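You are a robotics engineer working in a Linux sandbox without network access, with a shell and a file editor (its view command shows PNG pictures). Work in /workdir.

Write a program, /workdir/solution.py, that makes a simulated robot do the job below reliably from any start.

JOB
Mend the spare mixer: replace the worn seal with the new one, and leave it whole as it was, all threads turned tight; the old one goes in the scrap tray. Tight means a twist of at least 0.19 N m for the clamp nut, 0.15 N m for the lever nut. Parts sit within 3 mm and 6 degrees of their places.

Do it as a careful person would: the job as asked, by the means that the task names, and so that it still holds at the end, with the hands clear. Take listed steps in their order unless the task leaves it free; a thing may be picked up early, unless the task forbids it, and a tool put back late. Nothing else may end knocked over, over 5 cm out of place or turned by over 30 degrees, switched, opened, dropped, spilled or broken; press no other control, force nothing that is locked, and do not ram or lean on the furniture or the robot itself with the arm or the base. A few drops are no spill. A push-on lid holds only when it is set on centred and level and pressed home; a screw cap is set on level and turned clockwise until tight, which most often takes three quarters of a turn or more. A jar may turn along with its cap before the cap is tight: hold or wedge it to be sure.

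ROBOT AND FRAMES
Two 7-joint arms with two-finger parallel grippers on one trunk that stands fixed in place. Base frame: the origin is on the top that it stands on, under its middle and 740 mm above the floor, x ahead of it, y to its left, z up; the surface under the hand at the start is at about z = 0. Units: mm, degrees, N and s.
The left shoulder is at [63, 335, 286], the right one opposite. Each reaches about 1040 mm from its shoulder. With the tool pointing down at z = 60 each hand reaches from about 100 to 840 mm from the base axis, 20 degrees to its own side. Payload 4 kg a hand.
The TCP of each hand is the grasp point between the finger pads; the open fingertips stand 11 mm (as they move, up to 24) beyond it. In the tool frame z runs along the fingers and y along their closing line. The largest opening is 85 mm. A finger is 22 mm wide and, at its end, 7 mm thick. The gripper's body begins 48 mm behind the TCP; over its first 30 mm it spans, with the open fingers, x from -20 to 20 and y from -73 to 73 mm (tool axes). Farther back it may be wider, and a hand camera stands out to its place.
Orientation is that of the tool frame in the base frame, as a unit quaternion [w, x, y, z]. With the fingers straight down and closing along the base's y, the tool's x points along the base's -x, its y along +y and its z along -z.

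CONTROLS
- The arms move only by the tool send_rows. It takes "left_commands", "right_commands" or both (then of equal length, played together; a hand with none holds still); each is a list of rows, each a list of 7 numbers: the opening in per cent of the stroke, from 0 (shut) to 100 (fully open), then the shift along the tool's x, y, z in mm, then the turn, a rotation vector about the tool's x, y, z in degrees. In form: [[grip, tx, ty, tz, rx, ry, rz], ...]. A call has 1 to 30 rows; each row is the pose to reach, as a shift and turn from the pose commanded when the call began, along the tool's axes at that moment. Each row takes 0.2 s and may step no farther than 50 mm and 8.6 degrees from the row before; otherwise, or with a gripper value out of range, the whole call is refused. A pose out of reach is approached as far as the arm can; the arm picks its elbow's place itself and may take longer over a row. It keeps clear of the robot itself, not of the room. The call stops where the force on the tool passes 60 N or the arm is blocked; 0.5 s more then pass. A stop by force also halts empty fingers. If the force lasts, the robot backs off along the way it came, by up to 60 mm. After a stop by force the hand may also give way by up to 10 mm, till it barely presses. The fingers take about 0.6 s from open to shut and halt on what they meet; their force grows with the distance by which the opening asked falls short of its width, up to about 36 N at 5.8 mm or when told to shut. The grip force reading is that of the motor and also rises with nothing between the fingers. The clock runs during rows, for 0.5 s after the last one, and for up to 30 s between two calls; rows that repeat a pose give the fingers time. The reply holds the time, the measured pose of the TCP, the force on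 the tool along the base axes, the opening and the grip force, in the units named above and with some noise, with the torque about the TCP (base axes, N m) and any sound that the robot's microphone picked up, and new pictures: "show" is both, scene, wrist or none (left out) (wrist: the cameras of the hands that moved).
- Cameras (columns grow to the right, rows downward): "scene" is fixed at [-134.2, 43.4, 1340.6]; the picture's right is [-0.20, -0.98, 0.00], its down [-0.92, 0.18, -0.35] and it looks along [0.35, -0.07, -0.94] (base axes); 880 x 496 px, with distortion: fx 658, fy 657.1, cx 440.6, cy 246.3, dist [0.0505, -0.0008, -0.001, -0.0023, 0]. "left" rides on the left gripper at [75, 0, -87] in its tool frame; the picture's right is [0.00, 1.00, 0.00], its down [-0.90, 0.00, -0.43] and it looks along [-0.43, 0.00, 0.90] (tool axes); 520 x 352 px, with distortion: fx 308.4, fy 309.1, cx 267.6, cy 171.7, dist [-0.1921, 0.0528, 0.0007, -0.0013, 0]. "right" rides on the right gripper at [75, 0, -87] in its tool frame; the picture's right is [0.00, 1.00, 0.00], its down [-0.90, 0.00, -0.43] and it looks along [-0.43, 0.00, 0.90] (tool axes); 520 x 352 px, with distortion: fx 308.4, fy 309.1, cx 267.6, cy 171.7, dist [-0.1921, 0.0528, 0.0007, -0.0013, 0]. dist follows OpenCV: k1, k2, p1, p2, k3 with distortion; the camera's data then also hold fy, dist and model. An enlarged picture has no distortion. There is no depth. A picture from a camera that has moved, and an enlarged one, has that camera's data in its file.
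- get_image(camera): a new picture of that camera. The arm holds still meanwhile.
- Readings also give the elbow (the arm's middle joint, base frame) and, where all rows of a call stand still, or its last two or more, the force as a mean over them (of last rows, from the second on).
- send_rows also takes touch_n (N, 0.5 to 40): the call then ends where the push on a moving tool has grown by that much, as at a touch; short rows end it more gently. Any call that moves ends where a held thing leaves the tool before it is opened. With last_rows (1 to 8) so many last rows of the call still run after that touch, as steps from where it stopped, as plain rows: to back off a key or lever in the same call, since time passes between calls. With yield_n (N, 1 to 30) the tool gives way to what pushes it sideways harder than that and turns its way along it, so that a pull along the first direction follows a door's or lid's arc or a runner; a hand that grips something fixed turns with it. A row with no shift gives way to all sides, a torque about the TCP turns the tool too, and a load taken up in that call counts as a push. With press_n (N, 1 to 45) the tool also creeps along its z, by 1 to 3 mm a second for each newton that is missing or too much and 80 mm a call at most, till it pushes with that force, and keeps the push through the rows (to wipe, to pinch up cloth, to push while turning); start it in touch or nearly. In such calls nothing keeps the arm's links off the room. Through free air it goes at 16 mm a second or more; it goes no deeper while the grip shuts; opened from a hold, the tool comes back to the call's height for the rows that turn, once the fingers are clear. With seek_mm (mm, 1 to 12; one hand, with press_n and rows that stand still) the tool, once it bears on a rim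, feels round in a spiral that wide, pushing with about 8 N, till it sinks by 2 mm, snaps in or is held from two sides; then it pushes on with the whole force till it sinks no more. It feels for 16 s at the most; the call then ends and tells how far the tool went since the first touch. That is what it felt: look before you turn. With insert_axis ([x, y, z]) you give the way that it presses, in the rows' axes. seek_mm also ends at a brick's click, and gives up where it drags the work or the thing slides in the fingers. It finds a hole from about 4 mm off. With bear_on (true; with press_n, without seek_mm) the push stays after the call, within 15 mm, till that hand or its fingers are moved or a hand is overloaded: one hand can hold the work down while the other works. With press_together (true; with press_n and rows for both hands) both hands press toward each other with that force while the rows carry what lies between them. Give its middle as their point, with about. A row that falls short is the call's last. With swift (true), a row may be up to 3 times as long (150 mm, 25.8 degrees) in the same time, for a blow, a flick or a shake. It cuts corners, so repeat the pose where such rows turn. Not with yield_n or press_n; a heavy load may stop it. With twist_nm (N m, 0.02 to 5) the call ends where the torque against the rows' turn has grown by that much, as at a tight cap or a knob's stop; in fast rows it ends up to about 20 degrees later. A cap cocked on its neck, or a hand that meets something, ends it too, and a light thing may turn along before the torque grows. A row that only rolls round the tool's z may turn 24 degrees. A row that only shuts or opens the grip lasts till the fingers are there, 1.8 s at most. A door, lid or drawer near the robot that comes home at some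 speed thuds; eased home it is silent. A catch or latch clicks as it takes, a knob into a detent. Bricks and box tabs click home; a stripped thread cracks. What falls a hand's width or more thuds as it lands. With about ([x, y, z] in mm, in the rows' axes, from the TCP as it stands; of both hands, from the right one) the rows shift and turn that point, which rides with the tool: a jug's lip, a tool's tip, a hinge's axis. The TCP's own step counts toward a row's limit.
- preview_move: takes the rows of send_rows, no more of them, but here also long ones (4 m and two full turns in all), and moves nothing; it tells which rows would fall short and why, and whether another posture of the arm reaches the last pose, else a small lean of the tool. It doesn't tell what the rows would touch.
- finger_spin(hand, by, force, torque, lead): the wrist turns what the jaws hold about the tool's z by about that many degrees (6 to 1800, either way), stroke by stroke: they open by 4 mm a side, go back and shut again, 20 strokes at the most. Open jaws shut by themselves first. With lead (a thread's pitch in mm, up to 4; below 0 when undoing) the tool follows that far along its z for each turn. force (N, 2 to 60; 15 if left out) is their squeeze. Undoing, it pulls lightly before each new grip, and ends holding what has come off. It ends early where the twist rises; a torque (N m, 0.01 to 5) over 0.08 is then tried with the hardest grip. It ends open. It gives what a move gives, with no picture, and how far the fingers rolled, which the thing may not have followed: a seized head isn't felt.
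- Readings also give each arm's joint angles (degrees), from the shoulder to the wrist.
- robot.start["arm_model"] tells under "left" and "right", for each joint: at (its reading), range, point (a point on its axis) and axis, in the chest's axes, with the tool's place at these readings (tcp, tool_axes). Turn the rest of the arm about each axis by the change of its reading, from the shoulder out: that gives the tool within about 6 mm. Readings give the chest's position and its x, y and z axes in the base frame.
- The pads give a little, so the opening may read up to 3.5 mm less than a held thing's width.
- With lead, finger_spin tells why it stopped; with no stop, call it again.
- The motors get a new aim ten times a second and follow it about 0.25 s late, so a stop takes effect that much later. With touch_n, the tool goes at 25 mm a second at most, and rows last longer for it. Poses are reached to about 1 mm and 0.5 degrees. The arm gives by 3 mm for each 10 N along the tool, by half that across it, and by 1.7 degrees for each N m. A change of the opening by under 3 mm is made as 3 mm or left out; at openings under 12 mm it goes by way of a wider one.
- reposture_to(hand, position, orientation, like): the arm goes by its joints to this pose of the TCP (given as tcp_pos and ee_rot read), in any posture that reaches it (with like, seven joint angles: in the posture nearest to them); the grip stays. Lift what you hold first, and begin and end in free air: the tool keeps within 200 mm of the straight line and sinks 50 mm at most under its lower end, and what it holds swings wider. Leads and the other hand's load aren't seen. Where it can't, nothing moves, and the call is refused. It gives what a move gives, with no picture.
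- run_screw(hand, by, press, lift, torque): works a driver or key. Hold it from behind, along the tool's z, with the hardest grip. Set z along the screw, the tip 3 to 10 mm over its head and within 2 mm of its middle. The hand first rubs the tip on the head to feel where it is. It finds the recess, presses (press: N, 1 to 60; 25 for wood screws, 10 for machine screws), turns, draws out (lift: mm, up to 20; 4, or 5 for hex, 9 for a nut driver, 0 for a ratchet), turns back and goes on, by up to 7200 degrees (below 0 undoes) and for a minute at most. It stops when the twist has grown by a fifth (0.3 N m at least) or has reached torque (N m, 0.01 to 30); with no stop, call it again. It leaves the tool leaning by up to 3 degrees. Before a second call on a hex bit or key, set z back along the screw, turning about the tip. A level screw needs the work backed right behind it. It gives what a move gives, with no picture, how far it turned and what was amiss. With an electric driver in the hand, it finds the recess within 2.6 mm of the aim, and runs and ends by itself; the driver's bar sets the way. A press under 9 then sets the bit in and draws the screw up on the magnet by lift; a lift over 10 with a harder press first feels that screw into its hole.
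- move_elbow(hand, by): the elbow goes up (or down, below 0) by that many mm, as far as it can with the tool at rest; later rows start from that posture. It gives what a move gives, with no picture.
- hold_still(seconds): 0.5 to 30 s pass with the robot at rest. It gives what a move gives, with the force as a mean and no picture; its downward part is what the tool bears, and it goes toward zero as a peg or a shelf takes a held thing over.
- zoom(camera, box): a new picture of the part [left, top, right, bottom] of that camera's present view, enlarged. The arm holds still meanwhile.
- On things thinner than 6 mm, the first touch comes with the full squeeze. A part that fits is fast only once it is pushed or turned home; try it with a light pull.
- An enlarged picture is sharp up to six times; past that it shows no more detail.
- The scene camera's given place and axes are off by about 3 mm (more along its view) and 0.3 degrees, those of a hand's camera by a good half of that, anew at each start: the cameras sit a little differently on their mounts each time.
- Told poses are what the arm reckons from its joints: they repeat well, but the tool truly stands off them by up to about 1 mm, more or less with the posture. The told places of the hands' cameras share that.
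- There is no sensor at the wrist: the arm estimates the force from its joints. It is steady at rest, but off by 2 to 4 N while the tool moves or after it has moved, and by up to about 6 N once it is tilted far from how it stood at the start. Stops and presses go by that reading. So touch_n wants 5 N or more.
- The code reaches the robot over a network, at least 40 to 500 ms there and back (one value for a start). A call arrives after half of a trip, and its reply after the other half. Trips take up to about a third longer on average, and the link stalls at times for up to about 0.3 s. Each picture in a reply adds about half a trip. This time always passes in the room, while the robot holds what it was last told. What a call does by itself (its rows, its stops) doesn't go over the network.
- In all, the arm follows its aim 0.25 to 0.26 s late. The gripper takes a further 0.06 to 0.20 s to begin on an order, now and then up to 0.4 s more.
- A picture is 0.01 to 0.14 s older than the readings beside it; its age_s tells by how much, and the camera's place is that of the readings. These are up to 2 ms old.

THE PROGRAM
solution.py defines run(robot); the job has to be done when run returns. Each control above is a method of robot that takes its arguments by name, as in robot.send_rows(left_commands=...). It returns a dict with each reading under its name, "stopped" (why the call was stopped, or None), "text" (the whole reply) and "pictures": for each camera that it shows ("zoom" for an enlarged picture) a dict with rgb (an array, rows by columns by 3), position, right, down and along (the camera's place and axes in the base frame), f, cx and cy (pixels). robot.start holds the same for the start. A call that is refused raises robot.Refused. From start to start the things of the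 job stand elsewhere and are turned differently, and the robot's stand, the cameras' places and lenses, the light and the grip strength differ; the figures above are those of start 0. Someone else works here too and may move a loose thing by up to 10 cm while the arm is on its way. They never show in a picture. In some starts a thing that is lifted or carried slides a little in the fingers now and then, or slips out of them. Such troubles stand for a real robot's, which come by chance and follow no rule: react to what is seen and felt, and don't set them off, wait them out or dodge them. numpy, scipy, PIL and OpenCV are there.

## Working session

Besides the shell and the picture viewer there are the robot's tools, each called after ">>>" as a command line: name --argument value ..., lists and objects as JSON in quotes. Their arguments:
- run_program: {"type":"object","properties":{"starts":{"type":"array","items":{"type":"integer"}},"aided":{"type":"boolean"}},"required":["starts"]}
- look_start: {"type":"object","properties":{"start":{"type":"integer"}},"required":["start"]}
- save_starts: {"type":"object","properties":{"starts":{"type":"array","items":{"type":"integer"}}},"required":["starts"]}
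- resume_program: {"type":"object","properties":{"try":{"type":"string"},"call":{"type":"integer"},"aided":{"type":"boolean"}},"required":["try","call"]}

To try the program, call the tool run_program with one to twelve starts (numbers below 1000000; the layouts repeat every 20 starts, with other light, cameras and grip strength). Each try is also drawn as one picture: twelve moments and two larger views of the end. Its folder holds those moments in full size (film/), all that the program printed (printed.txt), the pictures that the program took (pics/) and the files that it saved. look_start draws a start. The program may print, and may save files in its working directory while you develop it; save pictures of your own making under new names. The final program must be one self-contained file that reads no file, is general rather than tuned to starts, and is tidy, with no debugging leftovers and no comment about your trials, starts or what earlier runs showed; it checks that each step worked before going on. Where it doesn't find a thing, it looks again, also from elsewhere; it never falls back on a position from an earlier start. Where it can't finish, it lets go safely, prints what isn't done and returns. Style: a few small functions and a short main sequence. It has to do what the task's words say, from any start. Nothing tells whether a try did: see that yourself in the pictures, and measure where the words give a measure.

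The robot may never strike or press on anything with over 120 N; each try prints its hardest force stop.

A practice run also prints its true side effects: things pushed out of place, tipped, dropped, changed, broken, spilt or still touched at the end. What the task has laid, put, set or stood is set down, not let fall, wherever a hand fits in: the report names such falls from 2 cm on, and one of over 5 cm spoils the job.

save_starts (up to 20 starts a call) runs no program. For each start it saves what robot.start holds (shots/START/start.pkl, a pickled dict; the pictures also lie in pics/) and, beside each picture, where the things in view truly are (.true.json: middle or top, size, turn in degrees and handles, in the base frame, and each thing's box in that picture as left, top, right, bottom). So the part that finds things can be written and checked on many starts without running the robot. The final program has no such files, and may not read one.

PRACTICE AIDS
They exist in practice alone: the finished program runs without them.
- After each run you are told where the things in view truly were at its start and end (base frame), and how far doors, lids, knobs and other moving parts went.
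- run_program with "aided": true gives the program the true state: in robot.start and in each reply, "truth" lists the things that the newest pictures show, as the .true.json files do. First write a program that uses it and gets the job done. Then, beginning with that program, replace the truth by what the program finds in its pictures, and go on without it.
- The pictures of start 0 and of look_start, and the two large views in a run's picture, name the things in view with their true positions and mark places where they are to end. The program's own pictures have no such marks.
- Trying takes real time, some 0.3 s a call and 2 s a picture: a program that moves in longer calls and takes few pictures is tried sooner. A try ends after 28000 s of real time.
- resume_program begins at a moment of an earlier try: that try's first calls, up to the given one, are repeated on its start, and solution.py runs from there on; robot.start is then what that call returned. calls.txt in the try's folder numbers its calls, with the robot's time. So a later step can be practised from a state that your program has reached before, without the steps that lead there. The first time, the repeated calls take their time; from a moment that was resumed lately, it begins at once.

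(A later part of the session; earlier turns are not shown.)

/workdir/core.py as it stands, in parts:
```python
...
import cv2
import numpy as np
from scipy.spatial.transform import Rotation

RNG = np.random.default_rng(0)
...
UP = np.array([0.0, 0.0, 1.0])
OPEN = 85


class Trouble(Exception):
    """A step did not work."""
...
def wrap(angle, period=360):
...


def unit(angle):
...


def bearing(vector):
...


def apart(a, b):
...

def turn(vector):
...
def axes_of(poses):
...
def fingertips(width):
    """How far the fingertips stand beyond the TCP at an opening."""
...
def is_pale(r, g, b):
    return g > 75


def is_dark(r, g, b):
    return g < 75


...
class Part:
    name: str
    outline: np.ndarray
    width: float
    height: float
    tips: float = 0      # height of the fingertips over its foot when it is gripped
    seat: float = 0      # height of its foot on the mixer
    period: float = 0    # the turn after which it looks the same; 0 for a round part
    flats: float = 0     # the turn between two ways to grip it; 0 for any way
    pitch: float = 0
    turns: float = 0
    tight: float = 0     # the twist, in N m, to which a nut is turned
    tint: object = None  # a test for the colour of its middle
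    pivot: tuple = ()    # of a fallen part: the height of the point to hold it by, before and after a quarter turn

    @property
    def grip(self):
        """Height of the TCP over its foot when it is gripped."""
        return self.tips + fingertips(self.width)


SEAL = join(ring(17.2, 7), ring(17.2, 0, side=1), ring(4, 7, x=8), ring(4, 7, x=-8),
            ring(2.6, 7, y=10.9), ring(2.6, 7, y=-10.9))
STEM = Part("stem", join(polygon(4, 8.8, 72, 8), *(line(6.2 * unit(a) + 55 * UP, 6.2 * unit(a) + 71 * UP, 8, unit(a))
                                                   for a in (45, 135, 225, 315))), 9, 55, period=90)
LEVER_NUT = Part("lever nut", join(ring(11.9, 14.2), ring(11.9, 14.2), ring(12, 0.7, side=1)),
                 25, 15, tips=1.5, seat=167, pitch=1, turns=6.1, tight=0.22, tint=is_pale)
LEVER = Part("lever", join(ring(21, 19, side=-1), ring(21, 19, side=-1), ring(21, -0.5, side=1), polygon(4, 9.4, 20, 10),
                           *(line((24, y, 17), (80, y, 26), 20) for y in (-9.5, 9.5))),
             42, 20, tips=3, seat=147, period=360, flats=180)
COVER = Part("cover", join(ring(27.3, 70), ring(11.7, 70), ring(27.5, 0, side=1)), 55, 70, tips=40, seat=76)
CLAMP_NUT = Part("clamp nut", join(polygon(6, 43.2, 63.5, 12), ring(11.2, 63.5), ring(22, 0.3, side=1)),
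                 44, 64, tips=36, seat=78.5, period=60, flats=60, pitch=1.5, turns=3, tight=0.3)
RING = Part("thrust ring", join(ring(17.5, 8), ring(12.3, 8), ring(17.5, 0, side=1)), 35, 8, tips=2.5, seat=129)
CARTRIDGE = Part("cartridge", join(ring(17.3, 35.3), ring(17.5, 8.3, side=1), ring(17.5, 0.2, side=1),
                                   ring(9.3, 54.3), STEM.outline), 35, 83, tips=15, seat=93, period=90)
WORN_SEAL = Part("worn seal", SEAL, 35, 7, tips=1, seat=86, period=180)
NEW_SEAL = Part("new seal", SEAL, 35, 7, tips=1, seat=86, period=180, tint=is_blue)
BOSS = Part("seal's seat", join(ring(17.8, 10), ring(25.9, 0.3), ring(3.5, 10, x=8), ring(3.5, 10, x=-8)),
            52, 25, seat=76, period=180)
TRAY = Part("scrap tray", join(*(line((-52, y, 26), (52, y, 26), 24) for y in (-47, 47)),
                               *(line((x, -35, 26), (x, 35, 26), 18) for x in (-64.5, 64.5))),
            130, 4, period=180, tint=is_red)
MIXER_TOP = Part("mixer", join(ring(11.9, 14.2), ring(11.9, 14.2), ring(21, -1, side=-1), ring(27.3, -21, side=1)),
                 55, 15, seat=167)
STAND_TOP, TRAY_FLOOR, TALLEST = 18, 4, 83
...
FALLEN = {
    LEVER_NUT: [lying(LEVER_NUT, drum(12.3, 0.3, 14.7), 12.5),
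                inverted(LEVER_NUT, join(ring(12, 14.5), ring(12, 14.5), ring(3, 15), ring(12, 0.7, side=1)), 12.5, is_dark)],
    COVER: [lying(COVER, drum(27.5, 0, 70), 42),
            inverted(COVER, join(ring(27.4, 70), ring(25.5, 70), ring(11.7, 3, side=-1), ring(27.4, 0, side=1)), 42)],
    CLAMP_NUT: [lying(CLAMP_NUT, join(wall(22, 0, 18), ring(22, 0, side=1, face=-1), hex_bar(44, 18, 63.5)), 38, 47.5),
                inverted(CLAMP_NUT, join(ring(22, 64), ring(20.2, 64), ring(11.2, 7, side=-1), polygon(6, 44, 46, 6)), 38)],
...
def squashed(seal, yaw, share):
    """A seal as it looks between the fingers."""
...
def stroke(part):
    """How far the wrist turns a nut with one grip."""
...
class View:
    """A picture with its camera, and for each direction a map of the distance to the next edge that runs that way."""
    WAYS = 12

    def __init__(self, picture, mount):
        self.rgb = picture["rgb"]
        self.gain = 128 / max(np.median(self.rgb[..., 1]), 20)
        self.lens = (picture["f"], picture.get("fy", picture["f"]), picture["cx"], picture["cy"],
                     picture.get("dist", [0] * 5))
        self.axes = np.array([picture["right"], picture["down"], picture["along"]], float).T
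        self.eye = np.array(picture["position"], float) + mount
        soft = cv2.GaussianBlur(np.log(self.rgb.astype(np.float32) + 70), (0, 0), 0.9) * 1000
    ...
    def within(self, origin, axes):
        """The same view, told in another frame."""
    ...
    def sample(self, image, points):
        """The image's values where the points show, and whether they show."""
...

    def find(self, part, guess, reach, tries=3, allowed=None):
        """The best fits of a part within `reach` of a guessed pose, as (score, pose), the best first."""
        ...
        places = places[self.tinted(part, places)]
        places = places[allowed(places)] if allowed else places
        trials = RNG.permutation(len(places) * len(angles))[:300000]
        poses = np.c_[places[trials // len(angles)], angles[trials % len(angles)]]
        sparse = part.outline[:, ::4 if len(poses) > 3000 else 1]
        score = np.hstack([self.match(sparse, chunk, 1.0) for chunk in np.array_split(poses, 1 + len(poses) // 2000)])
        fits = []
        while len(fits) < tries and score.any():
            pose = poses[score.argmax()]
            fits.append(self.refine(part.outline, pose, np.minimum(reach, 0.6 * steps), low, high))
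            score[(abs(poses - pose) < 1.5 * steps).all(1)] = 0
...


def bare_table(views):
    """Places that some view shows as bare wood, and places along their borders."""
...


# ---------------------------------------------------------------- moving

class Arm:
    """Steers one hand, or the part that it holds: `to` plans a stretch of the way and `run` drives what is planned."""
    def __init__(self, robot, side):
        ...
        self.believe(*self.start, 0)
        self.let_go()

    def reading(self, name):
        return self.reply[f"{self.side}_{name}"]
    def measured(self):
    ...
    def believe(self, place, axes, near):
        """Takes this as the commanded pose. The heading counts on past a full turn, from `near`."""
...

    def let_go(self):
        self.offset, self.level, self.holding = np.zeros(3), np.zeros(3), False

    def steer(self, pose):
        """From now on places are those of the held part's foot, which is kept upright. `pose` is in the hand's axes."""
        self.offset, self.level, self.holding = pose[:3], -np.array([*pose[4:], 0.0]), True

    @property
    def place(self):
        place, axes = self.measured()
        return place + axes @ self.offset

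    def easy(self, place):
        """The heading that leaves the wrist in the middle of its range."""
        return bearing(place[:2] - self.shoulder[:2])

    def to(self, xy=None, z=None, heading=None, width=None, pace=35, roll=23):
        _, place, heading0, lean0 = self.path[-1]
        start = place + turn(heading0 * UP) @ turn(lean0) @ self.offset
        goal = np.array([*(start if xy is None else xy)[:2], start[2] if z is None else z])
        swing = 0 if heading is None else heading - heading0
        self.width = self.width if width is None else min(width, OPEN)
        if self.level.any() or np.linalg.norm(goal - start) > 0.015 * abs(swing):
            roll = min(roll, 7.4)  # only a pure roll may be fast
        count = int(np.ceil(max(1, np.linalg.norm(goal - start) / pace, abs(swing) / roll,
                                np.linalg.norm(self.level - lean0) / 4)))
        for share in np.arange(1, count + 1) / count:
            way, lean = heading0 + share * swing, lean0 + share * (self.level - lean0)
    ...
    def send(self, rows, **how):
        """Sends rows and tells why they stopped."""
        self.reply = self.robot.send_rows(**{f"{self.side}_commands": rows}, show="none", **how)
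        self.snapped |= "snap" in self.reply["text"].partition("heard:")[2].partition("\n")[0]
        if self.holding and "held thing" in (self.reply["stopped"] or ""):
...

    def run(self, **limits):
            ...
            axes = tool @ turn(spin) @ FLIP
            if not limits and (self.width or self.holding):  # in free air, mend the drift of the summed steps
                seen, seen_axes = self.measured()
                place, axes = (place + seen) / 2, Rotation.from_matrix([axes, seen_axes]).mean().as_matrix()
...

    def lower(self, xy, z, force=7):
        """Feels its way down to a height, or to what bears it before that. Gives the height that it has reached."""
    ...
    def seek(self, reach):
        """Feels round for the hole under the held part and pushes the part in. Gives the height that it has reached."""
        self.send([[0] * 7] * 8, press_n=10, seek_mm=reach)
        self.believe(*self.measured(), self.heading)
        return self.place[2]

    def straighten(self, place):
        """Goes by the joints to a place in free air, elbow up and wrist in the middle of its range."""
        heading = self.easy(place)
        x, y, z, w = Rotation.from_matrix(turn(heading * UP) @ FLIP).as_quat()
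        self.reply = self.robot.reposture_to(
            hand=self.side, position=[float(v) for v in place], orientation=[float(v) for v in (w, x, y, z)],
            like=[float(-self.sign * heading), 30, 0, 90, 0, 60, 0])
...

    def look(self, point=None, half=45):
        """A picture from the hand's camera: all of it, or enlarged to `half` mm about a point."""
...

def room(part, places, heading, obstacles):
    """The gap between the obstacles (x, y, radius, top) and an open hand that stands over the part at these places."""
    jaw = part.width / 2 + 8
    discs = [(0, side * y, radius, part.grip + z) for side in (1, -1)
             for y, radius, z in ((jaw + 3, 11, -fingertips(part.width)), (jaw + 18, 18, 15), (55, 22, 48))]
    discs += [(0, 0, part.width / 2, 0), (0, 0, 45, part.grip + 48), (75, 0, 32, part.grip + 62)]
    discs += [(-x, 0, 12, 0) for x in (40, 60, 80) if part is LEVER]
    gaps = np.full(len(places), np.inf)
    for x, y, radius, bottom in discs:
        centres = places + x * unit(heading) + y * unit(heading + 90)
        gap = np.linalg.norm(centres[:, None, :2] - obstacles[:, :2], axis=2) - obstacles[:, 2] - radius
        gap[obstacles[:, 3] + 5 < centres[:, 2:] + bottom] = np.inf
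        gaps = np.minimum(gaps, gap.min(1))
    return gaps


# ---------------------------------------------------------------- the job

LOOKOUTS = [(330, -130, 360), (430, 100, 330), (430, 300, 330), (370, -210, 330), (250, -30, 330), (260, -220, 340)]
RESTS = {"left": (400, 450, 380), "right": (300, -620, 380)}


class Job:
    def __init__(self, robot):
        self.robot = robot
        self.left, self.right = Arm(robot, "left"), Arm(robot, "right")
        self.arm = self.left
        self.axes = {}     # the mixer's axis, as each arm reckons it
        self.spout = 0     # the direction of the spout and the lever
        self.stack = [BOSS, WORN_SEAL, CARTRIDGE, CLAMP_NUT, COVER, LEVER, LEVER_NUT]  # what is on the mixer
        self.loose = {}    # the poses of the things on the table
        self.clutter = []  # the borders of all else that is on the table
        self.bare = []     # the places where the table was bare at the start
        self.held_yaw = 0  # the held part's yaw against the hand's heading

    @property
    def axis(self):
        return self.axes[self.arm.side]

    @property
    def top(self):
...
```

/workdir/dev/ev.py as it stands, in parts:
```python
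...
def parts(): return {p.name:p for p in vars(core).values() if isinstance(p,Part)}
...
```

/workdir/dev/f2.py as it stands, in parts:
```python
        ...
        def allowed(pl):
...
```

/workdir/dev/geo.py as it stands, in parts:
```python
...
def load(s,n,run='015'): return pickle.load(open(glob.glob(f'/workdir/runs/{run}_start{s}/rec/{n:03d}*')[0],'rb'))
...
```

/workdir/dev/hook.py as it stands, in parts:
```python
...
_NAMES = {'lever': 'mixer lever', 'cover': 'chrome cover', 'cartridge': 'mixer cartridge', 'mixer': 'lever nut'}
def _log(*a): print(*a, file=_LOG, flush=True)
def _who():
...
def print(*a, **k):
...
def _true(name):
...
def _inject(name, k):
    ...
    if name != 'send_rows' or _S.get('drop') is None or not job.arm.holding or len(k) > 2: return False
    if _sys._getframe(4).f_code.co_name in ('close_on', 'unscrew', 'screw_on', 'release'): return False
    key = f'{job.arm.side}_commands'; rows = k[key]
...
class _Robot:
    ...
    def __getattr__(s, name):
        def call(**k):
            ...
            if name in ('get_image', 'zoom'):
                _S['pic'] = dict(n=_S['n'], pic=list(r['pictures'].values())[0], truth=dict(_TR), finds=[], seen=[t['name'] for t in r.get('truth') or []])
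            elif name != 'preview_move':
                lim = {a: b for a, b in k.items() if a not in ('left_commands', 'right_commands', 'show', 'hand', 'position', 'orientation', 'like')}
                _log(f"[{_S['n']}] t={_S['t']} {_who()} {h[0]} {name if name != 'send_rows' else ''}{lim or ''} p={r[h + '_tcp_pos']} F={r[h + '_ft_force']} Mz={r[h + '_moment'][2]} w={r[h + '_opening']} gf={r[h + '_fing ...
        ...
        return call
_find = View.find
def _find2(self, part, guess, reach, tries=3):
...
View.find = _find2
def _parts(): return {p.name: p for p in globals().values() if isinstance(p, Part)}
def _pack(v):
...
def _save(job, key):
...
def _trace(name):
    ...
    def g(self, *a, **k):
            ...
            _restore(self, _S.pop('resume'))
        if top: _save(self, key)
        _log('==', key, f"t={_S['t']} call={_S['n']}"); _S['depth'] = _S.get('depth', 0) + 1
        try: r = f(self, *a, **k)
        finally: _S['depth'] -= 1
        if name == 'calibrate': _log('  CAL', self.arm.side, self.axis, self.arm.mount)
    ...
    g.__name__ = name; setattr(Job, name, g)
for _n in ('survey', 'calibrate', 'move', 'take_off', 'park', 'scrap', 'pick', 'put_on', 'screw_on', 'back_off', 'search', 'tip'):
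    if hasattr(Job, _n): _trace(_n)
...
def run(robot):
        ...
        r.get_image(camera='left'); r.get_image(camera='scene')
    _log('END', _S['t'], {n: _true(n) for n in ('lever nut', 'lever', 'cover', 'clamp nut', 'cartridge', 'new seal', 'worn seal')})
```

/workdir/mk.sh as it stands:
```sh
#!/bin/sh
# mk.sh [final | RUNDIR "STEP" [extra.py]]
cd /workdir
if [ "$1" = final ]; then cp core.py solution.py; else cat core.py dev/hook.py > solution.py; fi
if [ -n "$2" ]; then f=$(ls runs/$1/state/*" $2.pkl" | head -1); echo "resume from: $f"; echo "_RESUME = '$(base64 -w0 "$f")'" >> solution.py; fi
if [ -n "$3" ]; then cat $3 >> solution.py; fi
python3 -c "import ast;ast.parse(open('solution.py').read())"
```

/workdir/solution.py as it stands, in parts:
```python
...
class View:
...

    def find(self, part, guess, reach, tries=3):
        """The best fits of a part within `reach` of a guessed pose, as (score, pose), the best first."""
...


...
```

```bash
cd /workdir && cp core.py dev/core_022b.py && python3 - <<'E'
s=open('core.py').read()
def rep(a,b,n=1):
    global s
    assert s.count(a)==n,(a,s.count(a))
    s=s.replace(a,b)
rep("import numpy as np\nfrom scipy.spatial.transform","import numpy as np\nfrom scipy.spatial.distance import cdist\nfrom scipy.spatial.transform")
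rep("OPEN = 85\n",'OPEN = 85\nTABLE = np.stack(np.meshgrid(np.arange(0, 800, 5.0), np.arange(-500, 700, 5.0), [0.0], indexing="ij"), -1)[:, :, 0]\n')
rep("return g > 75","return g > 85");rep("return g < 75","return g < 90")
rep("38, 47.5),","38, 46.5),")
# --- find
rep("def find(self, part, guess, reach, tries=3, allowed=None):","def find(self, part, guess, reach, tries=3):")
rep("        places = places[allowed(places)] if allowed else places\n","")
rep("""        trials = RNG.permutation(len(places) * len(angles))[:300000]
""","""        count = len(places) * len(angles)
        trials = np.arange(count) if count < TRIALS else RNG.integers(count, size=TRIALS)
        coarse = max(1, count / TRIALS) ** 0.2
""".replace("TRIALS","self.TRIALS"))
rep("    WAYS = 12\n","    WAYS, TRIALS = 12, 150000\n")
rep("self.match(sparse, chunk, 1.0)","self.match(sparse, chunk, coarse)")
rep("np.minimum(reach, 0.6 * steps), low, high))","np.minimum(reach, 0.6 * coarse * steps), low, high))")
i=s.index("def bare_table(views):");j=s.index("# ---------------------------------------------------------------- moving")
s=s[:i]+'''class Stereo(View):
    """Several views of one place, judged together."""

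    def __init__(self, views):
        self.views, self.tinted = views, views[0].tinted

    def match(self, outline, poses, slack):
        return np.mean([view.match(outline, poses, slack + 0.4) for view in self.views], 0)


def bare_table(views):
    """Places that some view shows as bare wood, and places along their borders."""
    near = (abs(TABLE[..., :2] - (230, 100)) < (130, 220)).all(2)
    hues = [np.diff(np.log(cv2.blur(view.rgb, (3, 3)) + 5.0)) for view in views]
    samples = [view.sample(hue, TABLE) for view, hue in zip(views, hues)]
    usual = np.median(np.vstack([hue[inside & near] for hue, inside in samples]), 0)
    bare = np.zeros(TABLE.shape[:2], np.uint8)
    for view, hue in zip(views, hues):
        wood = (np.linalg.norm(hue - usual, axis=2) < 0.17) & (view.slope < max(150, 5 * np.median(view.slope)))
        shown, inside = view.sample(cv2.erode(np.uint8(wood), np.ones((3, 3))), TABLE)
        bare |= shown & inside
    bare = cv2.medianBlur(bare, 3)
    border = (cv2.dilate(bare, np.ones((3, 3))) > bare) & (np.indices(bare.shape).sum(0) % 2 == 0)
    return TABLE[::2, ::2][bare[::2, ::2] > 0], TABLE[border][:, :2]


def changes(before, after, known):
    """Where two views from one place show the table differently, known discs aside. The plainest come first."""
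    (old, seen), (new, shown) = (view.sample(np.log(cv2.blur(view.rgb, (3, 3)) + 20.0), TABLE + 12 * UP)
                                 for view in (before, after))
    contrast = np.abs(new - old - np.median((new - old)[seen & shown], 0)).max(2) * seen * shown
    for x, y, radius, top in known:
        for z in np.linspace(0, top, 8):
            scale = (after.eye[2] - 12) / (after.eye[2] - z)
            middle = after.eye[:2] + scale * ([x, y] - after.eye[:2])
            contrast[np.linalg.norm(TABLE[..., :2] - middle, axis=2) < scale * radius + 6] = 0
    patches = cv2.morphologyEx(np.uint8(contrast > 0.2), cv2.MORPH_CLOSE, np.ones((3, 3)))
    count, label = cv2.connectedComponents(cv2.morphologyEx(patches, cv2.MORPH_OPEN, np.ones((2, 2))))
    weights = sorted((contrast * (label == k) for k in range(1, count)), key=lambda weight: -weight.sum())
    return [np.average(TABLE.reshape(-1, 3), 0, weight.ravel()) for weight in weights if weight.sum() > 2]


'''+s[j:]
# --- arm
rep("""        self.let_go()

    def reading""","""        self.lean().let_go()

    def reading""")
i=s.index("    def let_go(self):");j=s.index("    @property\n    def place(self):")
s=s[:i]+'''    def let_go(self):
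        self.offset, self.holding = np.zeros(3), False

    def hold(self, offset):
        """From now on places are those of a point of the held part, given in the hand's axes."""
        self.offset, self.holding = np.array(offset, float), True

    def lean(self, about_x=0, about_y=0):
        """Sets the lean that the hand takes on over the next stretch."""
        self.level = np.array([about_x, about_y, 0.0])
        return self

'''+s[j:]
rep('''        return bearing(place[:2] - self.shoulder[:2])
''','''        return bearing(place[:2] - self.shoulder[:2])

    def detour(self, xy):
        """The place halfway to another, moved out where that keeps the elbow from swinging over the shoulder."""
        ends = np.array([self.place[:2], xy[:2]]) - self.shoulder[:2]
        reach = min(360, *np.linalg.norm(ends, axis=1))
        return self.shoulder[:2] + ends.mean(0) * max(1, reach / np.linalg.norm(ends.mean(0)))

    def at_ease(self, places, heading, lean=0):
        """Whether the wrist is neither too near to the shoulder nor too far, with the hand at these places."""
        wrists = places + 330 * (np.sin(np.radians(lean)) * unit(heading) + np.cos(np.radians(lean)) * UP)
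        return abs(np.linalg.norm(wrists - self.shoulder, axis=1) - 480) < 150
''')
rep('''        self.reply = self.robot.send_rows(**{f"{self.side}_commands": rows}, show="none", **how)
''','''        self.reply = self.robot.send_rows(**{f"{self.side}_commands": rows}, show="none", **how)
''')
rep('''            if not limits and (self.width or self.holding):  # in free air, mend the drift of the summed steps
''','''            far = np.linalg.norm(place - origin) > 10 or abs(heading - heading0) > 30
            if far and not limits and (self.width or self.holding):  # in free air, mend the drift of the summed steps
''')
rep('''        self.believe(*self.measured(), self.heading)
        return self.place[2]

    def straighten''','''        self.believe(*self.measured(), self.heading)

    def rise(self, z):
        """Goes straight up to a height, and only then rights the empty hand."""
        if self.place[2] < z - 3:
            self.to(z=z, pace=20)
        return self if self.holding else self.lean()

    def straighten''')
rep('''"""Feels round for the hole under the held part and pushes the part in. Gives the height that it has reached."""''','''"""Feels round for the hole under the held part and pushes the part in."""''')
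rep('''        heading = self.easy(place)
        x, y, z, w =''','''        self.rise(280).run()
        heading = self.easy(np.array(place))
        x, y, z, w =''')
i=s.index("def room(");
s=s[:i]+'''def room(part, places, heading, obstacles):
    """The gap between the obstacles (x, y, radius, top) and an open hand that works on the part at these places."""
    jaw = part.width / 2 + 8
    discs = [(0, side * y, radius, part.grip + z) for side in (1, -1)
             for y, radius, z in ((jaw + 3, 11, -fingertips(part.width)), (jaw + 18, 18, 15), (55, 22, 48))]
    discs += [(0, 0, part.width / 2, 0), (0, 0, 45, part.grip + 48), (75, 0, 32, part.grip + 62)]
    discs += [(-x, 0, 12, 0) for x in (40, 60, 80) if part is LEVER]
    return gaps(discs, places, heading, obstacles)


def gaps(discs, places, heading, obstacles):
    """The gap between the obstacles and a hand made of discs (x, y, radius, bottom), at each of the places."""
    least = np.full(len(places), np.inf)
    for x, y, radius, bottom in discs:
        centres = places + x * unit(heading) + y * unit(heading + 90)
        gap = cdist(centres[:, :2], obstacles[:, :2]) - obstacles[:, 2] - radius
        gap[obstacles[:, 3] + 5 < centres[:, 2:] + bottom] = np.inf
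        least = np.minimum(least, gap.min(1))
    return least


# ---------------------------------------------------------------- the job

RESTS = {"left": (400, 450, 380), "right": (300, -620, 380)}
LOOKOUTS = [RESTS["left"], (330, -130, 360), (430, 100, 330), (430, 300, 330),
            (370, -210, 330), (250, -30, 330), (260, -220, 340)]
LEANS = (-60, 30)  # between these the hand swings to stand a fallen part up, and it sweeps these discs
SWEEP = [(0, 0, 60, 0), (-52, 0, 70, 22), (-100, 0, 48, 22), (-175, 0, 52, 60), (-268, 0, 70, 105),
         (40, 0, 70, 50), (115, 0, 38, 30)]


class Job:
    def __init__(self, robot):
        self.robot = robot
        self.left, self.right = Arm(robot, "left"), Arm(robot, "right")
        self.arm = self.left
        self.axes = {}     # the mixer's axis, as each arm reckons it
        self.spout = 0     # the direction of the spout and the lever
        self.stack = [BOSS, WORN_SEAL, CARTRIDGE, RING, CLAMP_NUT, COVER, LEVER, LEVER_NUT]  # what is on the mixer
        self.loose = {}    # the poses of the things on the table
        self.fallen = []   # the parts that have fallen at some time
        self.views = []    # the views from the lookouts at the start
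        self.bare = []     # the places where the table was bare at the start
        self.clutter = []  # discs (x, y, radius, top) for all else that is on the table
        self.held_yaw = 0  # the held part's yaw against the hand's heading

    @property
    def axis(self):
        return self.axes[self.arm.side]

    @property
    def top(self):
        return max([part.seat + part.height for part in self.stack]
                   + [pose[2] + part.height for part, pose in self.loose.items()])

    @property
    def base(self):
        """The uppermost part on the mixer that sits without play."""
        return [part for part in self.stack if part not in (RING, LEVER)][-1]

    def seat(self, part):
        return np.array([*self.axis, part.seat, self.spout, 0, 0])

    # -------- getting about

    def travel(self, xy, heading=None, over=0):
        """Goes over to a place, high enough to pass the mixer and all that lies on the table."""
        arm = self.arm
        z, width = (self.top + 15, 0) if arm.holding else (self.top + 35 + over, OPEN)
        if arm.reading("joint angles")[1] < 0:
            arm.straighten((*xy[:2], 330) if apart(xy, arm.shoulder) > 400 else (*self.axis, 330))
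        heading = arm.easy(xy) if heading is None else heading
        arm.rise(z)
        halfway = heading if abs(heading - arm.heading) > 60 else (heading + arm.heading) / 2
        if halfway == heading:
            arm.to(heading=heading)
        arm.to(arm.detour(xy), max(z, arm.place[2]), halfway, width).to(xy, heading=heading).to(z=z).run()

    def use(self, arm):
        """Sends the other arm to its rest and brings this one in."""
        if arm is not self.arm:
            self.arm.straighten(RESTS[self.arm.side])
            arm.straighten((*self.axis, 330))
            self.axes.setdefault(arm.side, self.axis)
            self.arm = arm
        if not arm.mount.any():
            self.calibrate(self.base, self.axis)

    def arm_for(self, place):
        return min(self.left, self.right, key=lambda arm: max(200, abs(apart(place, arm.shoulder) - 500)))

    def obstacles(self, without=None):
        """Discs (x, y, radius, top) for all that a hand has to stay clear of."""
        discs = [(0, 0, 150, 1000), (*self.axis, 30, self.top), (*self.axis, 75, 45)]
        discs += [(*(self.axis + d * unit(self.spout)[:2]), 12, 75) for d in range(40, 121, 20)]
        if TRAY in self.loose:
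            tray = self.loose[TRAY]
            discs += [(*(tray[:3] + x * unit(tray[3]) + y * unit(tray[3] + 90))[:2], 28, 26)
                      for x in (-42, 0, 42) for y in (-24, 24)]
        return np.array(discs + self.footprints(TRAY, without) + self.clutter)

    def footprints(self, *without):
        """Discs for the loose parts."""
        return [(*(pose[:2] + d * unit(pose[3])[:2]), 12 if d else part.width / 2 + 3, pose[2] + part.height + 10)
                for part, pose in self.loose.items() if part not in without
                for d in ((0, 30, 45, 60, 80) if part is LEVER else (0,))]

    # -------- finding things

    def overlook(self, lookout):
        """The left hand's view from a lookout, or the scene camera's while that hand is at its rest."""
        self.left.straighten(lookout)
        if lookout is RESTS["left"]:
            return View(self.robot.get_image(camera="scene")["pictures"]["scene"], 0)
        self.left.to(lookout, lookout[2], min(-45, self.left.heading), OPEN).run()
        return self.left.look()

    def survey(self):
        """Finds the mixer, the new seal, the tray and the bare table."""
        self.right.straighten(RESTS["right"])
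        self.views, found = [self.overlook(LOOKOUTS[0])], {}
        for lookout in LOOKOUTS[1:]:
            if len(self.views) > 3 and len(found) == 3:
                break
            self.views.append(self.overlook(lookout))
            for part, z in ((MIXER_TOP, MIXER_TOP.seat), (NEW_SEAL, STAND_TOP), (TRAY, 0)):
                pose = None if part in found else self.spot(self.views[-1], part, [350, 0, z, 0, 0, 0], 350)
                if pose is not None:
                    found[part] = pose
        for part in (MIXER_TOP, NEW_SEAL, TRAY):
            if part not in found:
                raise Trouble(f"the {part.name} was not found")
        self.calibrate(LEVER_NUT, found.pop(MIXER_TOP)[:2])
        self.spout = self.inspect(LEVER, 180)[3]
        self.loose, self.clutter = found, [(*found[NEW_SEAL][:2], 40, STAND_TOP - 6)]
        self.bare, borders = bare_table(self.views[1:])
        known = self.obstacles()
        self.clutter += [(*xy, 3, 280) for xy in borders[(cdist(borders, known[:, :2]) > known[:, 2] + 35).all(1)]]

    def spot(self, view, part, guess, reach):
        """Seeks a part in a wide view and checks it in an enlarged one."""
        for score, pose in view.find(part, guess, [reach, reach, 0, 180, 0, 0], tries=8)[:3]:
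            if score > 0.3 and part is not TRAY:
                score, pose = self.close_up(part, pose).find(part, pose, [5, 5, 0, 20, 0, 0])[0]
            if score > 0.45:
                return pose

    def close_up(self, part, pose):
        return self.arm.look(pose[:3] + 0.7 * part.height * UP, max(32, 0.7 * part.height, 1.1 * part.width))

    def calibrate(self, part, guess):
        """Looks at a part on the mixer from three sides, which gives the mixer's axis and the camera's true place."""
        arm, sides, seen = self.arm, [], []
        self.travel(guess)
        for swing in (-110, 0, 110):
            arm.to(guess, self.top + 43).to(heading=arm.easy(guess) + swing).run()
            view = arm.look(np.array([*guess, part.seat + 0.7 * part.height]), max(0.7 * part.width + 12, part.height / 2))
            score, pose = view.find(part, [*guess, part.seat, self.spout, 0, 0], [10, 10, 6, 30, 0, 0])[0]
            if score < 0.4:
                raise Trouble(f"the {part.name} is not where it seemed to be")
            sides.append(np.c_[np.eye(3, 2), -arm.measured()[1]])
            seen.append(pose[:3] - part.seat * UP)
        fit = np.linalg.lstsq(np.vstack(sides), np.hstack(seen), rcond=None)[0]
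        self.axes[arm.side], arm.mount = fit[:2], arm.mount + fit[2:]

    def inspect(self, part, yaws=30):
        """The pose of a part on the mixer. Looks from other sides too, where it doesn't show."""
        arm, seat = self.arm, self.seat(part)
        for swing in (0, 50, -50):
            arm.rise(self.top + 40).to(seat, self.top + 40).to(heading=arm.easy(seat) + swing, width=OPEN).run()
            score, pose = self.close_up(part, seat).find(part, seat, [3, 3, 8, yaws, 0, 0])[0]
            if score > 0.35:
                return pose
        if part is self.stack[-1]:
            self.stack.pop()
        raise Trouble(f"the {part.name} is not seen on the mixer")

    def locate(self, part):
        """Finds a thing on the table anew, from over its last known place or else from around that."""
        last = self.loose[part]
        for shift in [np.zeros(3)] + [70 * unit(a) for a in (0, 120, 240)]:
            heading = self.arm.easy(last)
            self.travel(last[:3] + 30 * unit(heading) + shift, heading)
            view = self.arm.look()
            for reach in (10, 130):
                pose = self.spot(view, part, last, reach)
                if pose is not None:
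                    pose[3] = last[3] + wrap(pose[3] - last[3], part.period or 360)
                    self.loose[part] = pose
                    return pose
        if part is not TRAY:
            del self.loose[part]
        raise Trouble(f"the {part.name} was not found again")

    def measure_hold(self, part):
        """Sees how the part sits in the fingers, and has the arm steer by its foot. Tells whether it was seen."""
        arm = self.arm
        guess = [0, 0, arm.offset[2], self.held_yaw, 0, 0]
        view = arm.look(arm.place + 0.6 * part.height * UP, max(0.7 * part.width + 4, 0.55 * part.height))
        view = view.within(*arm.measured())
        soft = part.outline is SEAL
        shapes = [squashed(part, self.held_yaw, share) for share in (1, 0.97, 0.95, 0.93)] if soft else [part]
        reach = [8, 2.4, min(12, part.height - 5), 10, 4.9 if soft else 0.4, 15]
        score, pose, shape = max(((*view.find(shape, guess, reach)[0], shape) for shape in shapes), key=lambda fit: fit[0])
        if score < 0.35:
            return False
        if abs(pose[2] - guess[2]) < 2.5 and abs(pose[5]) < 2.5:  # it has not slid, so its height is known
            pose = view.find(shape, [*pose[:2], guess[2], *pose[3:5], 0], [3, 1, 0, 2, 1, 0])[0][1]
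        arm.lean(*-pose[4:]).hold(pose[:3])
        self.held_yaw = view.find(STEM, pose, [2, 2, 0, 15, 0, 0])[0][1][3] if part is CARTRIDGE else pose[3]
        return True

    # -------- handling

    def close_on(self, part, foot, yaw):
        arm = self.arm
        arm.to(width=0).run()
        if abs(arm.reading("opening") - part.width + 1) > 3.5:
            raise Trouble(f"the fingers did not get the {part.name}")
        place, axes = arm.measured()
        self.held_yaw = wrap(yaw - arm.heading)
        arm.hold((0, 0, (foot - place[2]) / axes[2, 2]))

    def release(self):
        self.arm.let_go()
        self.arm.to(width=self.arm.reading("opening") + 14).run()

    def reach_down(self, part, pose, heading):
        """Lowers the open fingers round a part, along its axis."""
        arm, axis = self.arm, axes_of(pose)[:, 2]
        above, grip = pose[:3] + (part.height + 30) * axis, pose[:3] + part.grip * axis
        arm.to(above, heading=heading, width=part.width + 14).run()
        arm.lean(*np.degrees(np.arcsin([-axis @ unit(heading + 90), axis @ unit(heading)])))
        arm.to(above, above[2]).run()
        if arm.lower(grip, grip[2]) > grip[2] + 3:
            raise Trouble(f"the fingers do not get down round the {part.name}")

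    def take_off(self, part):
        """Takes a part off the mixer."""
        arm = self.arm
        self.travel(self.axis)
        yaw = self.inspect(part)[3]
        heading = arm.easy(self.axis) - stroke(part) / 2
        if part.flats:
            heading += wrap(yaw + 180 - heading, 360 if part is LEVER else part.flats)
        self.reach_down(part, self.seat(part), heading)
        if part.pitch:
            self.unscrew(part)
        self.close_on(part, arm.place[2] - part.grip if part.pitch else part.seat, yaw + stroke(part))
        self.stack.pop()
        arm.to(z=arm.place[2] + 20, pace=4).run()

    def unscrew(self, part):
        """Undoes a nut stroke by stroke, till a light pull lifts it."""
        arm, start, z = self.arm, self.arm.heading, part.seat + part.grip
        for count in range(1, 20):
            z = min(z + part.pitch * stroke(part) / 360, part.seat + part.grip + part.pitch * part.turns)
            arm.to(width=0).to(self.axis, z, start + stroke(part)).run()
            if count * stroke(part) > 360 * part.turns + 60 and not arm.to(z=z + 8, pace=4).run(touch_n=7):
                return
            arm.to(self.axis, z, width=part.width + 14).to(heading=start).run()
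        raise Trouble(f"the {part.name} does not come off")

    def pick(self, part):
        """Picks a loose part up, from the side that leaves the fingers most room."""
        self.use(self.arm_for(self.loose[part]))
        arm, pose = self.arm, self.locate(part)
        easy, step = arm.easy(pose), 360 if part is LEVER else part.flats or 15
        ways = easy + wrap(pose[3] + 180 + np.arange(0, 360, step) - easy)
        obstacles = self.obstacles(without=part)
        heading = max(ways, key=lambda way: min(room(part, pose[None, :3], way, obstacles)[0], 20) - abs(way - easy) / 15)
        self.travel(pose, heading)
        arm.to(z=pose[2] + max(part.height + 40, part.grip + 30)).run()
        score, seen = self.close_up(part, pose).find(part, pose, [8, 8, 0, 10, 0, 0])[0]
        if score < 0.35:
            raise Trouble(f"the {part.name} is no longer there")
        self.reach_down(part, seen, heading)
        self.close_on(part, *pose[2:4])
        del self.loose[part]
        arm.to(z=pose[2] + 30, pace=10).lean().run()

    def set_down(self, part, place, heading):
        """Carries the held part to a place on the table or in the tray and sets it down by touch."""
        arm = self.arm
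        self.travel(place, heading)
        arm.to(place, TALLEST + 10).run()
        seen = part.pivot or self.measure_hold(part)
        arm.to(place, TALLEST + 8, heading).run()
        if arm.lower(place, place[2] - 8) > place[2] + 10 and seen:
            self.clutter.append((*place[:2], part.width / 2, arm.place[2]))
            raise Trouble(f"something is in the way of the {part.name}")
        pose = np.array([*arm.place[:2], place[2], arm.heading + self.held_yaw, 0, 0])
        self.release()
        if not seen:
            raise Trouble(f"the {part.name} was not seen in the fingers")
        self.loose[part] = pose

    def park(self, part):
        """Sets the held part on bare table, in easy reach and with room to work on it."""
        arm, obstacles, choices = self.arm, self.obstacles(), []
        ahead, aside = (self.bare[:, :2] - self.axis).T
        places = self.bare[(aside > 60) & (ahead < np.where(aside > 300, 250, 100)) & arm.at_ease(self.bare, 0)]
        for heading in range(-150, 151, 30):
            twist = abs(heading - bearing((places - arm.shoulder).T))
            gap = gaps(SWEEP, places, heading, obstacles) if part.pivot else room(part, places, heading, obstacles)
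            able = (gap > 0) & (twist < 100)
            for lean in LEANS if part.pivot else ():
                able &= arm.at_ease(places, heading, lean)
            merit = np.minimum(gap, 30) - twist / 10 - cdist(places[:, :2], [self.axis])[:, 0] / 25
            choices += [(merit[k], k, heading) for k in np.flatnonzero(able)]
        if not choices:
            raise Trouble(f"there is no room for the {part.name}")
        _, k, heading = max(choices)
        self.set_down(part, places[k], heading)

    def scrap(self, part):
        """Lays the held part in the tray and makes sure that it lies there."""
        tray = self.locate(TRAY)
        easy = self.arm.easy(tray)
        self.set_down(part, np.array([*tray[:2], TRAY_FLOOR]), easy + wrap(tray[3] + 90 - easy, 180))
        if apart(self.locate(TRAY), self.locate(part)) > 22:
            raise Trouble(f"the {part.name} is not in the tray")
        del self.loose[part]

    def put_on(self, part):
        """Sets the held part onto the mixer, by sight and then by touch, and makes it fast."""
        arm, base, easy = self.arm, self.base, self.arm.easy(self.axis)
        heading = easy + stroke(part) / 2
        if part.period and not part.pitch:
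            heading += wrap(self.spout - self.held_yaw - easy, 180 if part is NEW_SEAL else 360)
        self.travel(self.axis - (part.width / 2 + 25) * unit(heading)[:2], heading)
        if not self.measure_hold(part):
            raise Trouble(f"the {part.name} is not seen in the fingers")
        score, aim = self.close_up(base, self.seat(base)).find(base, self.seat(base), [5, 5, 0, 30, 0, 0])[0]
        aim = aim if score > 0.35 else self.axis
        arm.to(aim, self.top + 12, heading, pace=10).run()
        if not self.slide_on(part, aim):
            if part is CARTRIDGE and part in self.fallen:  # its stem tells its turn only to a quarter
                self.held_yaw += 90
            raise Trouble(f"the {part.name} does not go on")
        self.stack.append(part)
        self.screw_on(part) if part.pitch else self.release()
        if part is COVER:
            self.press_home(part)
        if self.inspect(part)[2] > part.seat + 3.5 and part.pitch:
            raise Trouble(f"the {part.name} stands too high")

    def slide_on(self, part, aim):
        """Lowers the held part to where it rests on the mixer, feeling round where it catches. Tells whether it is on."""
        arm, rest = self.arm, part.seat + part.pitch * part.turns
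        arm.lower(aim, rest - 8, 8)
        for reach in (5, 7, 0):
            if arm.place[2] > rest + 2:
                self.measure_hold(part)
            if arm.place[2] < rest + 2.5 + 3 * (part is COVER):
                return True
            if reach:
                arm.seek(reach)
        return False

    def press_home(self, part):
        """Presses a part into its snap with the fingertips."""
        arm, width = self.arm, 0.55 * part.width
        z, arm.snapped = part.seat + part.height + fingertips(width), False
        arm.rise(z + 10).to(self.axis).to(width=width).run()
        for force in (30, 42):
            if not arm.snapped:
                arm.to(self.axis, z + 6).run()
                arm.to(z=z - 25, pace=2).run(touch_n=force)
        if not arm.snapped:
            raise Trouble(f"the {part.name} does not snap home")

    def screw_on(self, part):
        """Runs a nut down stroke by stroke and turns it tight."""
        arm, start = self.arm, self.arm.heading
        z = part.seat + part.pitch * part.turns
        for count in range(int(np.ceil((part.turns + 0.5) * 360 / stroke(part)))):
            if count:
                self.release()
                arm.lean().to(self.axis, z + part.grip, start).run()
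                self.close_on(part, z, 0)
            z = max(part.seat, z - part.pitch * stroke(part) / 360)
            if arm.to(None, z - 0.5, start - stroke(part), roll=15).run(twist_nm=0.5):
                break
        arm.let_go()
        for _ in range(4):
            arm.reply = self.robot.finger_spin(hand=arm.side, by=180 * part.turns, force=60, lead=part.pitch, torque=part.tight)
            arm.width = arm.reading("opening")
            arm.believe(*arm.measured(), arm.heading)
            if "torque asked" in (arm.reply["stopped"] or ""):
                return
        raise Trouble(f"the {part.name} does not get tight")

    # -------- after a fall

    def recover(self, part):
        """Finds a part that has gone astray and stands it upright."""
        self.fallen.append(part)
        shape = self.search(part)
        for _ in range(3):
            if shape in FALLEN.get(part, ()):
                shape = self.identify(part, self.erect(part, shape))
        if shape is not part:
            raise Trouble(f"the {part.name} was not stood upright")

    def search(self, part):
        """Looks wherever the table has changed since the start, and on the mixer. Gives the shape that was found."""
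        for lookout, before in zip(LOOKOUTS, self.views):
            self.use(self.left)
            known = self.footprints(TRAY) + [(*self.axis, 30, 185), (*self.clutter[0][:2], 18, 25)]
            known += [(*(self.axis + d * unit(self.spout)[:2]), 12, 180) for d in (35, 50, 65, 80)]
            for place in changes(before, self.overlook(lookout), known)[:3] + [None]:
                shape = self.identify(part, place) if place is not None else self.identify_on_mixer(part)
                if shape:
                    return shape
        raise Trouble(f"the {part.name} is nowhere to be seen")

    def from_two_sides(self, point, half, over):
        views = []
        for swing in (-60, 60):
            self.travel(point, self.arm.easy(point) + swing, over)
            views.append(self.arm.look(point, half))
        return Stereo(views)

    def identify(self, part, place):
        """Notes a part that is near a place on the table, whichever way up, and gives its shape."""
        if not 250 < apart(place, self.arm_for(place).shoulder) < 760:
            return None
        self.use(self.arm_for(place))
        reach = 60 if part is LEVER else 35
        view = self.from_two_sides(place + 15 * UP, reach + 45, 0)
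        for z, rise in ((2, 2.9), (16, 12)):
            fits = [(*fit, shape) for shape in (part, *FALLEN.get(part, ()))
                    for fit in view.find(shape, [*place[:2], z, 0, 0, 0], [reach, reach, rise, 180, 3, 3])
                    if all(apart(fit[1], other) > 15 for other in self.footprints(TRAY))]
            score, pose, shape = max(fits, key=lambda fit: fit[0], default=(0, None, None))
            if score > 0.45:
                self.loose[shape] = pose * [1, 1, 1, 1, 0, 0]
                return shape

    def identify_on_mixer(self, part):
        """Notes a part that has dropped onto the mixer, into its place or askew."""
        low, high = part.seat - 1, self.stack[-1].seat + self.stack[-1].height + 10
        view = self.from_two_sides(np.array([*self.axis, (low + high + part.height) / 2]), 30 + 0.6 * part.height, part.height)
        rest = part.seat + part.pitch * part.turns
        seated = view.find(part, [*self.axis, rest, self.spout, 0, 0], [2, 2, 2, 180, 3, 3])[0]
        askew = view.find(part, [*self.axis, (low + high) / 2, 0, 0, 0], [25, 25, (high - low) / 2, 180, 35, 35], tries=12)[0]
        if max(seated[0], askew[0]) < 0.45:
            return None
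        if seated[0] > askew[0] - 0.03 and (part is not LEVER or abs(wrap(seated[1][3] - self.spout)) < 20):
            self.stack.append(part)
        else:
            self.loose[part] = askew[1]
        return part

    def erect(self, part, shape):
        """Carries a fallen part to a free place and stands it up there. Gives that place."""
        self.pick(shape)
        self.park(shape)
        place, lying_shape = self.loose.pop(shape)[:3], FALLEN[part][0]
        leans = LEANS if shape is not lying_shape or abs(self.held_yaw) > 90 else LEANS[::-1]
        if shape is not lying_shape:
            self.tip(shape, place, leans)
            place = place + (part.height - 2 * shape.pivot[0]) * unit(self.arm.heading)
        self.tip(lying_shape, place, leans)
        return place

    def tip(self, shape, place, leans):
        """Leans the open hand round a fallen part, grips it and swings it through a quarter turn."""
        arm, (before, after) = self.arm, shape.pivot
        arm.offset = (before - shape.grip) * UP
        arm.lean(0, leans[0]).to(place, before + 1, width=shape.width + 14).run()
        arm.let_go()
        self.close_on(shape, before, 0)
        arm.to(z=65, pace=10).lean(0, leans[1]).to().run()
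        arm.lower(place, after - 8)
        self.release()

    # -------- the steps

    def move(self, part, deliver):
        """Takes a part from wherever it is and delivers it. After a mishap it begins anew."""
        for _ in range(6):
            try:
                if self.arm.holding:
                    self.park(part)
                if part not in self.stack and part not in self.loose:
                    self.recover(part)
                self.take_off(part) if part in self.stack else self.pick(part)
                return deliver(part)
            except (Trouble, self.robot.Refused) as trouble:
                print(f"{part.name}: {trouble}")
                self.back_off(part)
        raise Trouble(f"the {part.name} could not be handled")

    def back_off(self, part):
        """Goes straight up, with the part if that is in the fingers and free."""
        arm = self.arm
        arm.path = arm.path[:1]
        self.loose = {thing: pose for thing, pose in self.loose.items() if not thing.pivot}
        if not arm.width and (part in self.stack or not arm.holding):
            self.release()
        arm.to(z=arm.place[2] + 20, pace=4).rise(self.top + 60).run()


def run(robot):
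    job = Job(robot)
    upper = [LEVER_NUT, LEVER, COVER, CLAMP_NUT, RING, CARTRIDGE]
    steps = [(part, job.park) for part in upper] + [(WORN_SEAL, job.scrap)]
    steps += [(part, job.put_on) for part in [NEW_SEAL] + upper[::-1]]
    job.survey()
    for part, deliver in steps:
        job.move(part, deliver)
    job.arm.rise(320).run()
'''
open('core.py','w').write(s)
E
python3 -c "import core"; wc -l core.py
```

```text
1016 core.py
```

```bash
cd /workdir && python3 - <<'E'
s=open('core.py').read()
def rep(a,b,n=1):
    global s
    assert s.count(a)==n,(a,s.count(a))
    s=s.replace(a,b)
rep('''        return self if self.holding else self.lean()
''','''        return self if self.holding else self.unlean()

    def unlean(self):
        if self.level.any():
            self.lean().to().run()
        return self
''')
rep("self.rise(280).run()","self.rise(300).run()")
rep("arm.to(z=pose[2] + 30, pace=10).lean().run()","arm.to(z=pose[2] + 30, pace=10).unlean()")
rep("arm.lean().to(self.axis, z + part.grip, start).run()","arm.unlean().to(self.axis, z + part.grip, start).run()")
rep("        arm.let_go()\n        self.close_on(shape, before, 0)","        self.close_on(shape, before, 0)")
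rep("        z, arm.snapped = part.seat + part.height + fingertips(width), False\n","        z = part.seat + part.height + fingertips(width)\n")
rep("        arm.lower(aim, rest - 8, 8)\n","        arm.snapped = False\n        arm.lower(aim, rest - 8, 8)\n")
rep("is not in the tray\")\n        del self.loose[part]\n","is not in the tray\")\n")
rep("self.loose, self.clutter = found, [(*found[NEW_SEAL][:2], 40, STAND_TOP - 6)]","self.loose, self.stand = found, found[NEW_SEAL]")
rep("        self.fallen = [] ","        self.stand = None  # the new seal's pose on its stand\n        self.fallen = [] ")
rep("(*self.clutter[0][:2], 18, 25)","(*self.stand[:2], 18, 25)")
rep('''        if TRAY in self.loose:
            tray = self.loose[TRAY]
            discs += [(*(tray[:3] + x * unit(tray[3]) + y * unit(tray[3] + 90))[:2], 28, 26)
                      for x in (-42, 0, 42) for y in (-24, 24)]
''','''        discs += [(*(tray[:3] + x * unit(tray[3]) + y * unit(tray[3] + 90))[:2], 28, 26)
                  for x in (-42, 0, 42) for y in (-24, 24)]
''')
rep("        discs = [(0, 0, 150, 1000), (*self.axis, 30, self.top), (*self.axis, 75, 45)]\n","        tray = self.loose[TRAY]\n        discs = [(0, 0, 150, 1000), (*self.axis, 30, self.top), (*self.axis, 75, 45), (*self.stand[:2], 40, 12)]\n")
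rep('''                    self.loose[part] = pose
                    return pose
        if part is not TRAY''','''                    last[:] = pose
                    return last
        if part is not TRAY''')
open('core.py','w').write(s)

s=open('dev/hook.py').read()
rep("""finds=[], seen=[t['name'] for t in r.get('truth') or []])
""","""finds=[], seen=[t['name'] for t in r.get('truth') or []])
                arm = _S['job'].arm; _S['pic'].update(hand=arm.measured(), mount=arm.measured()[1] @ arm.mount * (h != 'scene'), who=_who()); _dump(_S['pic'])
""")
rep("def _log(*a)","def _dump(rec, tag=''):\n    _os.makedirs('rec', exist_ok=True); _pk.dump(rec, open(f\"rec/{tag}{rec['n']:03d}.pkl\", 'wb'))\ndef _log(*a)")
i=s.index("_find = View.find");j=s.index("def _parts()")
s=s[:i]+'''_find = View.find; _init = View.__init__
def _init2(self, *a): _init(self, *a); self.n = _S['n']
View.__init__ = _init2
def _shape(part): return next((k + 1 for p in FALLEN for k, q in enumerate(FALLEN[p]) if q is part), 0)
def _find2(self, part, guess, reach, tries=3):
    t = _time.time(); fits = _find(self, part, guess, reach, tries); score, pose = fits[0]
    f = _sys._getframe(1)
    while f.f_code.co_name.startswith('<'): f = f.f_back
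    who = f.f_code.co_name; rec = _S['pic']; arm = _S['job'].arm; world = pose.copy()
    if who == 'measure_hold':
        p, H = arm.measured(); world[:3] = p + H @ pose[:3]; world[3] += bearing(H[:, 0])
    tr = _true(part.name); err = ''
    if tr is not None: err = f"err={world[:3] - tr[:3]} {wrap(world[3] - tr[3], part.period) if part.period else 0:.1f} tilt={tr[4]}"
    _log(f"  FIND {rec['n']} {who} {part.name}{'/%d' % _shape(part) if part.pivot else ''} {[round(float(f[0]), 2) for f in fits[:3]]} {pose} {err} {_time.time() - t:.1f}s")
    k = dict(who=who, part=part.name, shape=_shape(part), guess=guess, reach=reach, tries=tries, fits=fits, true=tr, hand=arm.measured(), mount=arm.mount, side=arm.side)
    k.update(dict(views=[v.n for v in self.views]) if isinstance(self, Stereo) else dict(eye=self.eye, axes=self.axes))
    rec['finds'].append(k); _dump(rec)
    return fits
View.find = _find2
_changes = changes
def changes(before, after, known):
    out = _changes(before, after, known); t = _TR.get(_NAMES.get(_S['part'], _S['part']), {})
    _log('  CHANGES', [p[:2] for p in out[:5]], 'true', t.get('centre'), 'tilt', t.get('tilt'))
    _dump(dict(n=after.n, before=before.n, known=known, part=_S['part'], true=t), 'c')
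    return out
'''+s[j:]
rep("        if top: _save(self, key)\n","        if top: _save(self, key)\n        if name == 'move': _S['part'] = a[0].name\n        if name == 'recover': _save(self, key)\n")
rep("'back_off', 'search', 'tip'):","'back_off', 'recover', 'identify', 'identify_on_mixer', 'erect', 'tip'):")
rep("'cartridge', 'new seal'","'thrust ring', 'cartridge', 'new seal'")
rep("if _sys._getframe(4).f_code.co_name in ('close_on', 'unscrew', 'screw_on', 'release'): return False","if _sys._getframe(4).f_code.co_name in ('close_on', 'unscrew', 'screw_on', 'release', 'tip'): return False")
open('dev/hook.py','w').write(s)
E
cat > dev/x_drop.py <<'E'

_CHANCE = {'lever nut': .3, 'lever': .1, 'cover': .5, 'clamp nut': .4, 'thrust ring': .3, 'cartridge': .5, 'worn seal': .25, 'new seal': .3}
_move = Job.move; _close_on = Job.close_on
def _move2(self, part, deliver):
    rng = _S.setdefault('rng', np.random.default_rng(int(self.views[1].rgb.sum())))
    _S.pop('drop', None); _S['plan'] = int(rng.integers(3, 22)) if rng.random() < _CHANCE[part.name] * _SCALE else None
    return _move(self, part, deliver)
def _close_on2(self, *a):
    _close_on(self, *a)
    if _S.get('plan') is not None: _S['drop'] = _S.pop('plan'); _log('  PLAN drop after', _S['drop'])
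Job.move = _move2; Job.close_on = _close_on2; _SCALE = 1.0
E
sed -i 's/^if \[ -n "\$3" \]/if [ -n "$3" ]/' mk.sh; ./mk.sh "" "" dev/x_drop.py; python3 -c "
import pickle,glob
d=pickle.load(open(sorted(glob.glob('runs/022_start100/rec/*.pkl'))[-1],'rb'));print(list(d['truth']))"
```

```text
['new seal', 'mixer lever', 'chrome cover', 'lever nut', 'spare mixer leaflet', 'scrap tray', 'glass lid', 'yellow plum jar', 'cherry jar', 'preserving rack', 'preserving leaflet', 'seal stand', 'mixer cartridge', 'thrust ring', 'clamp nut', 'worn seal']
```

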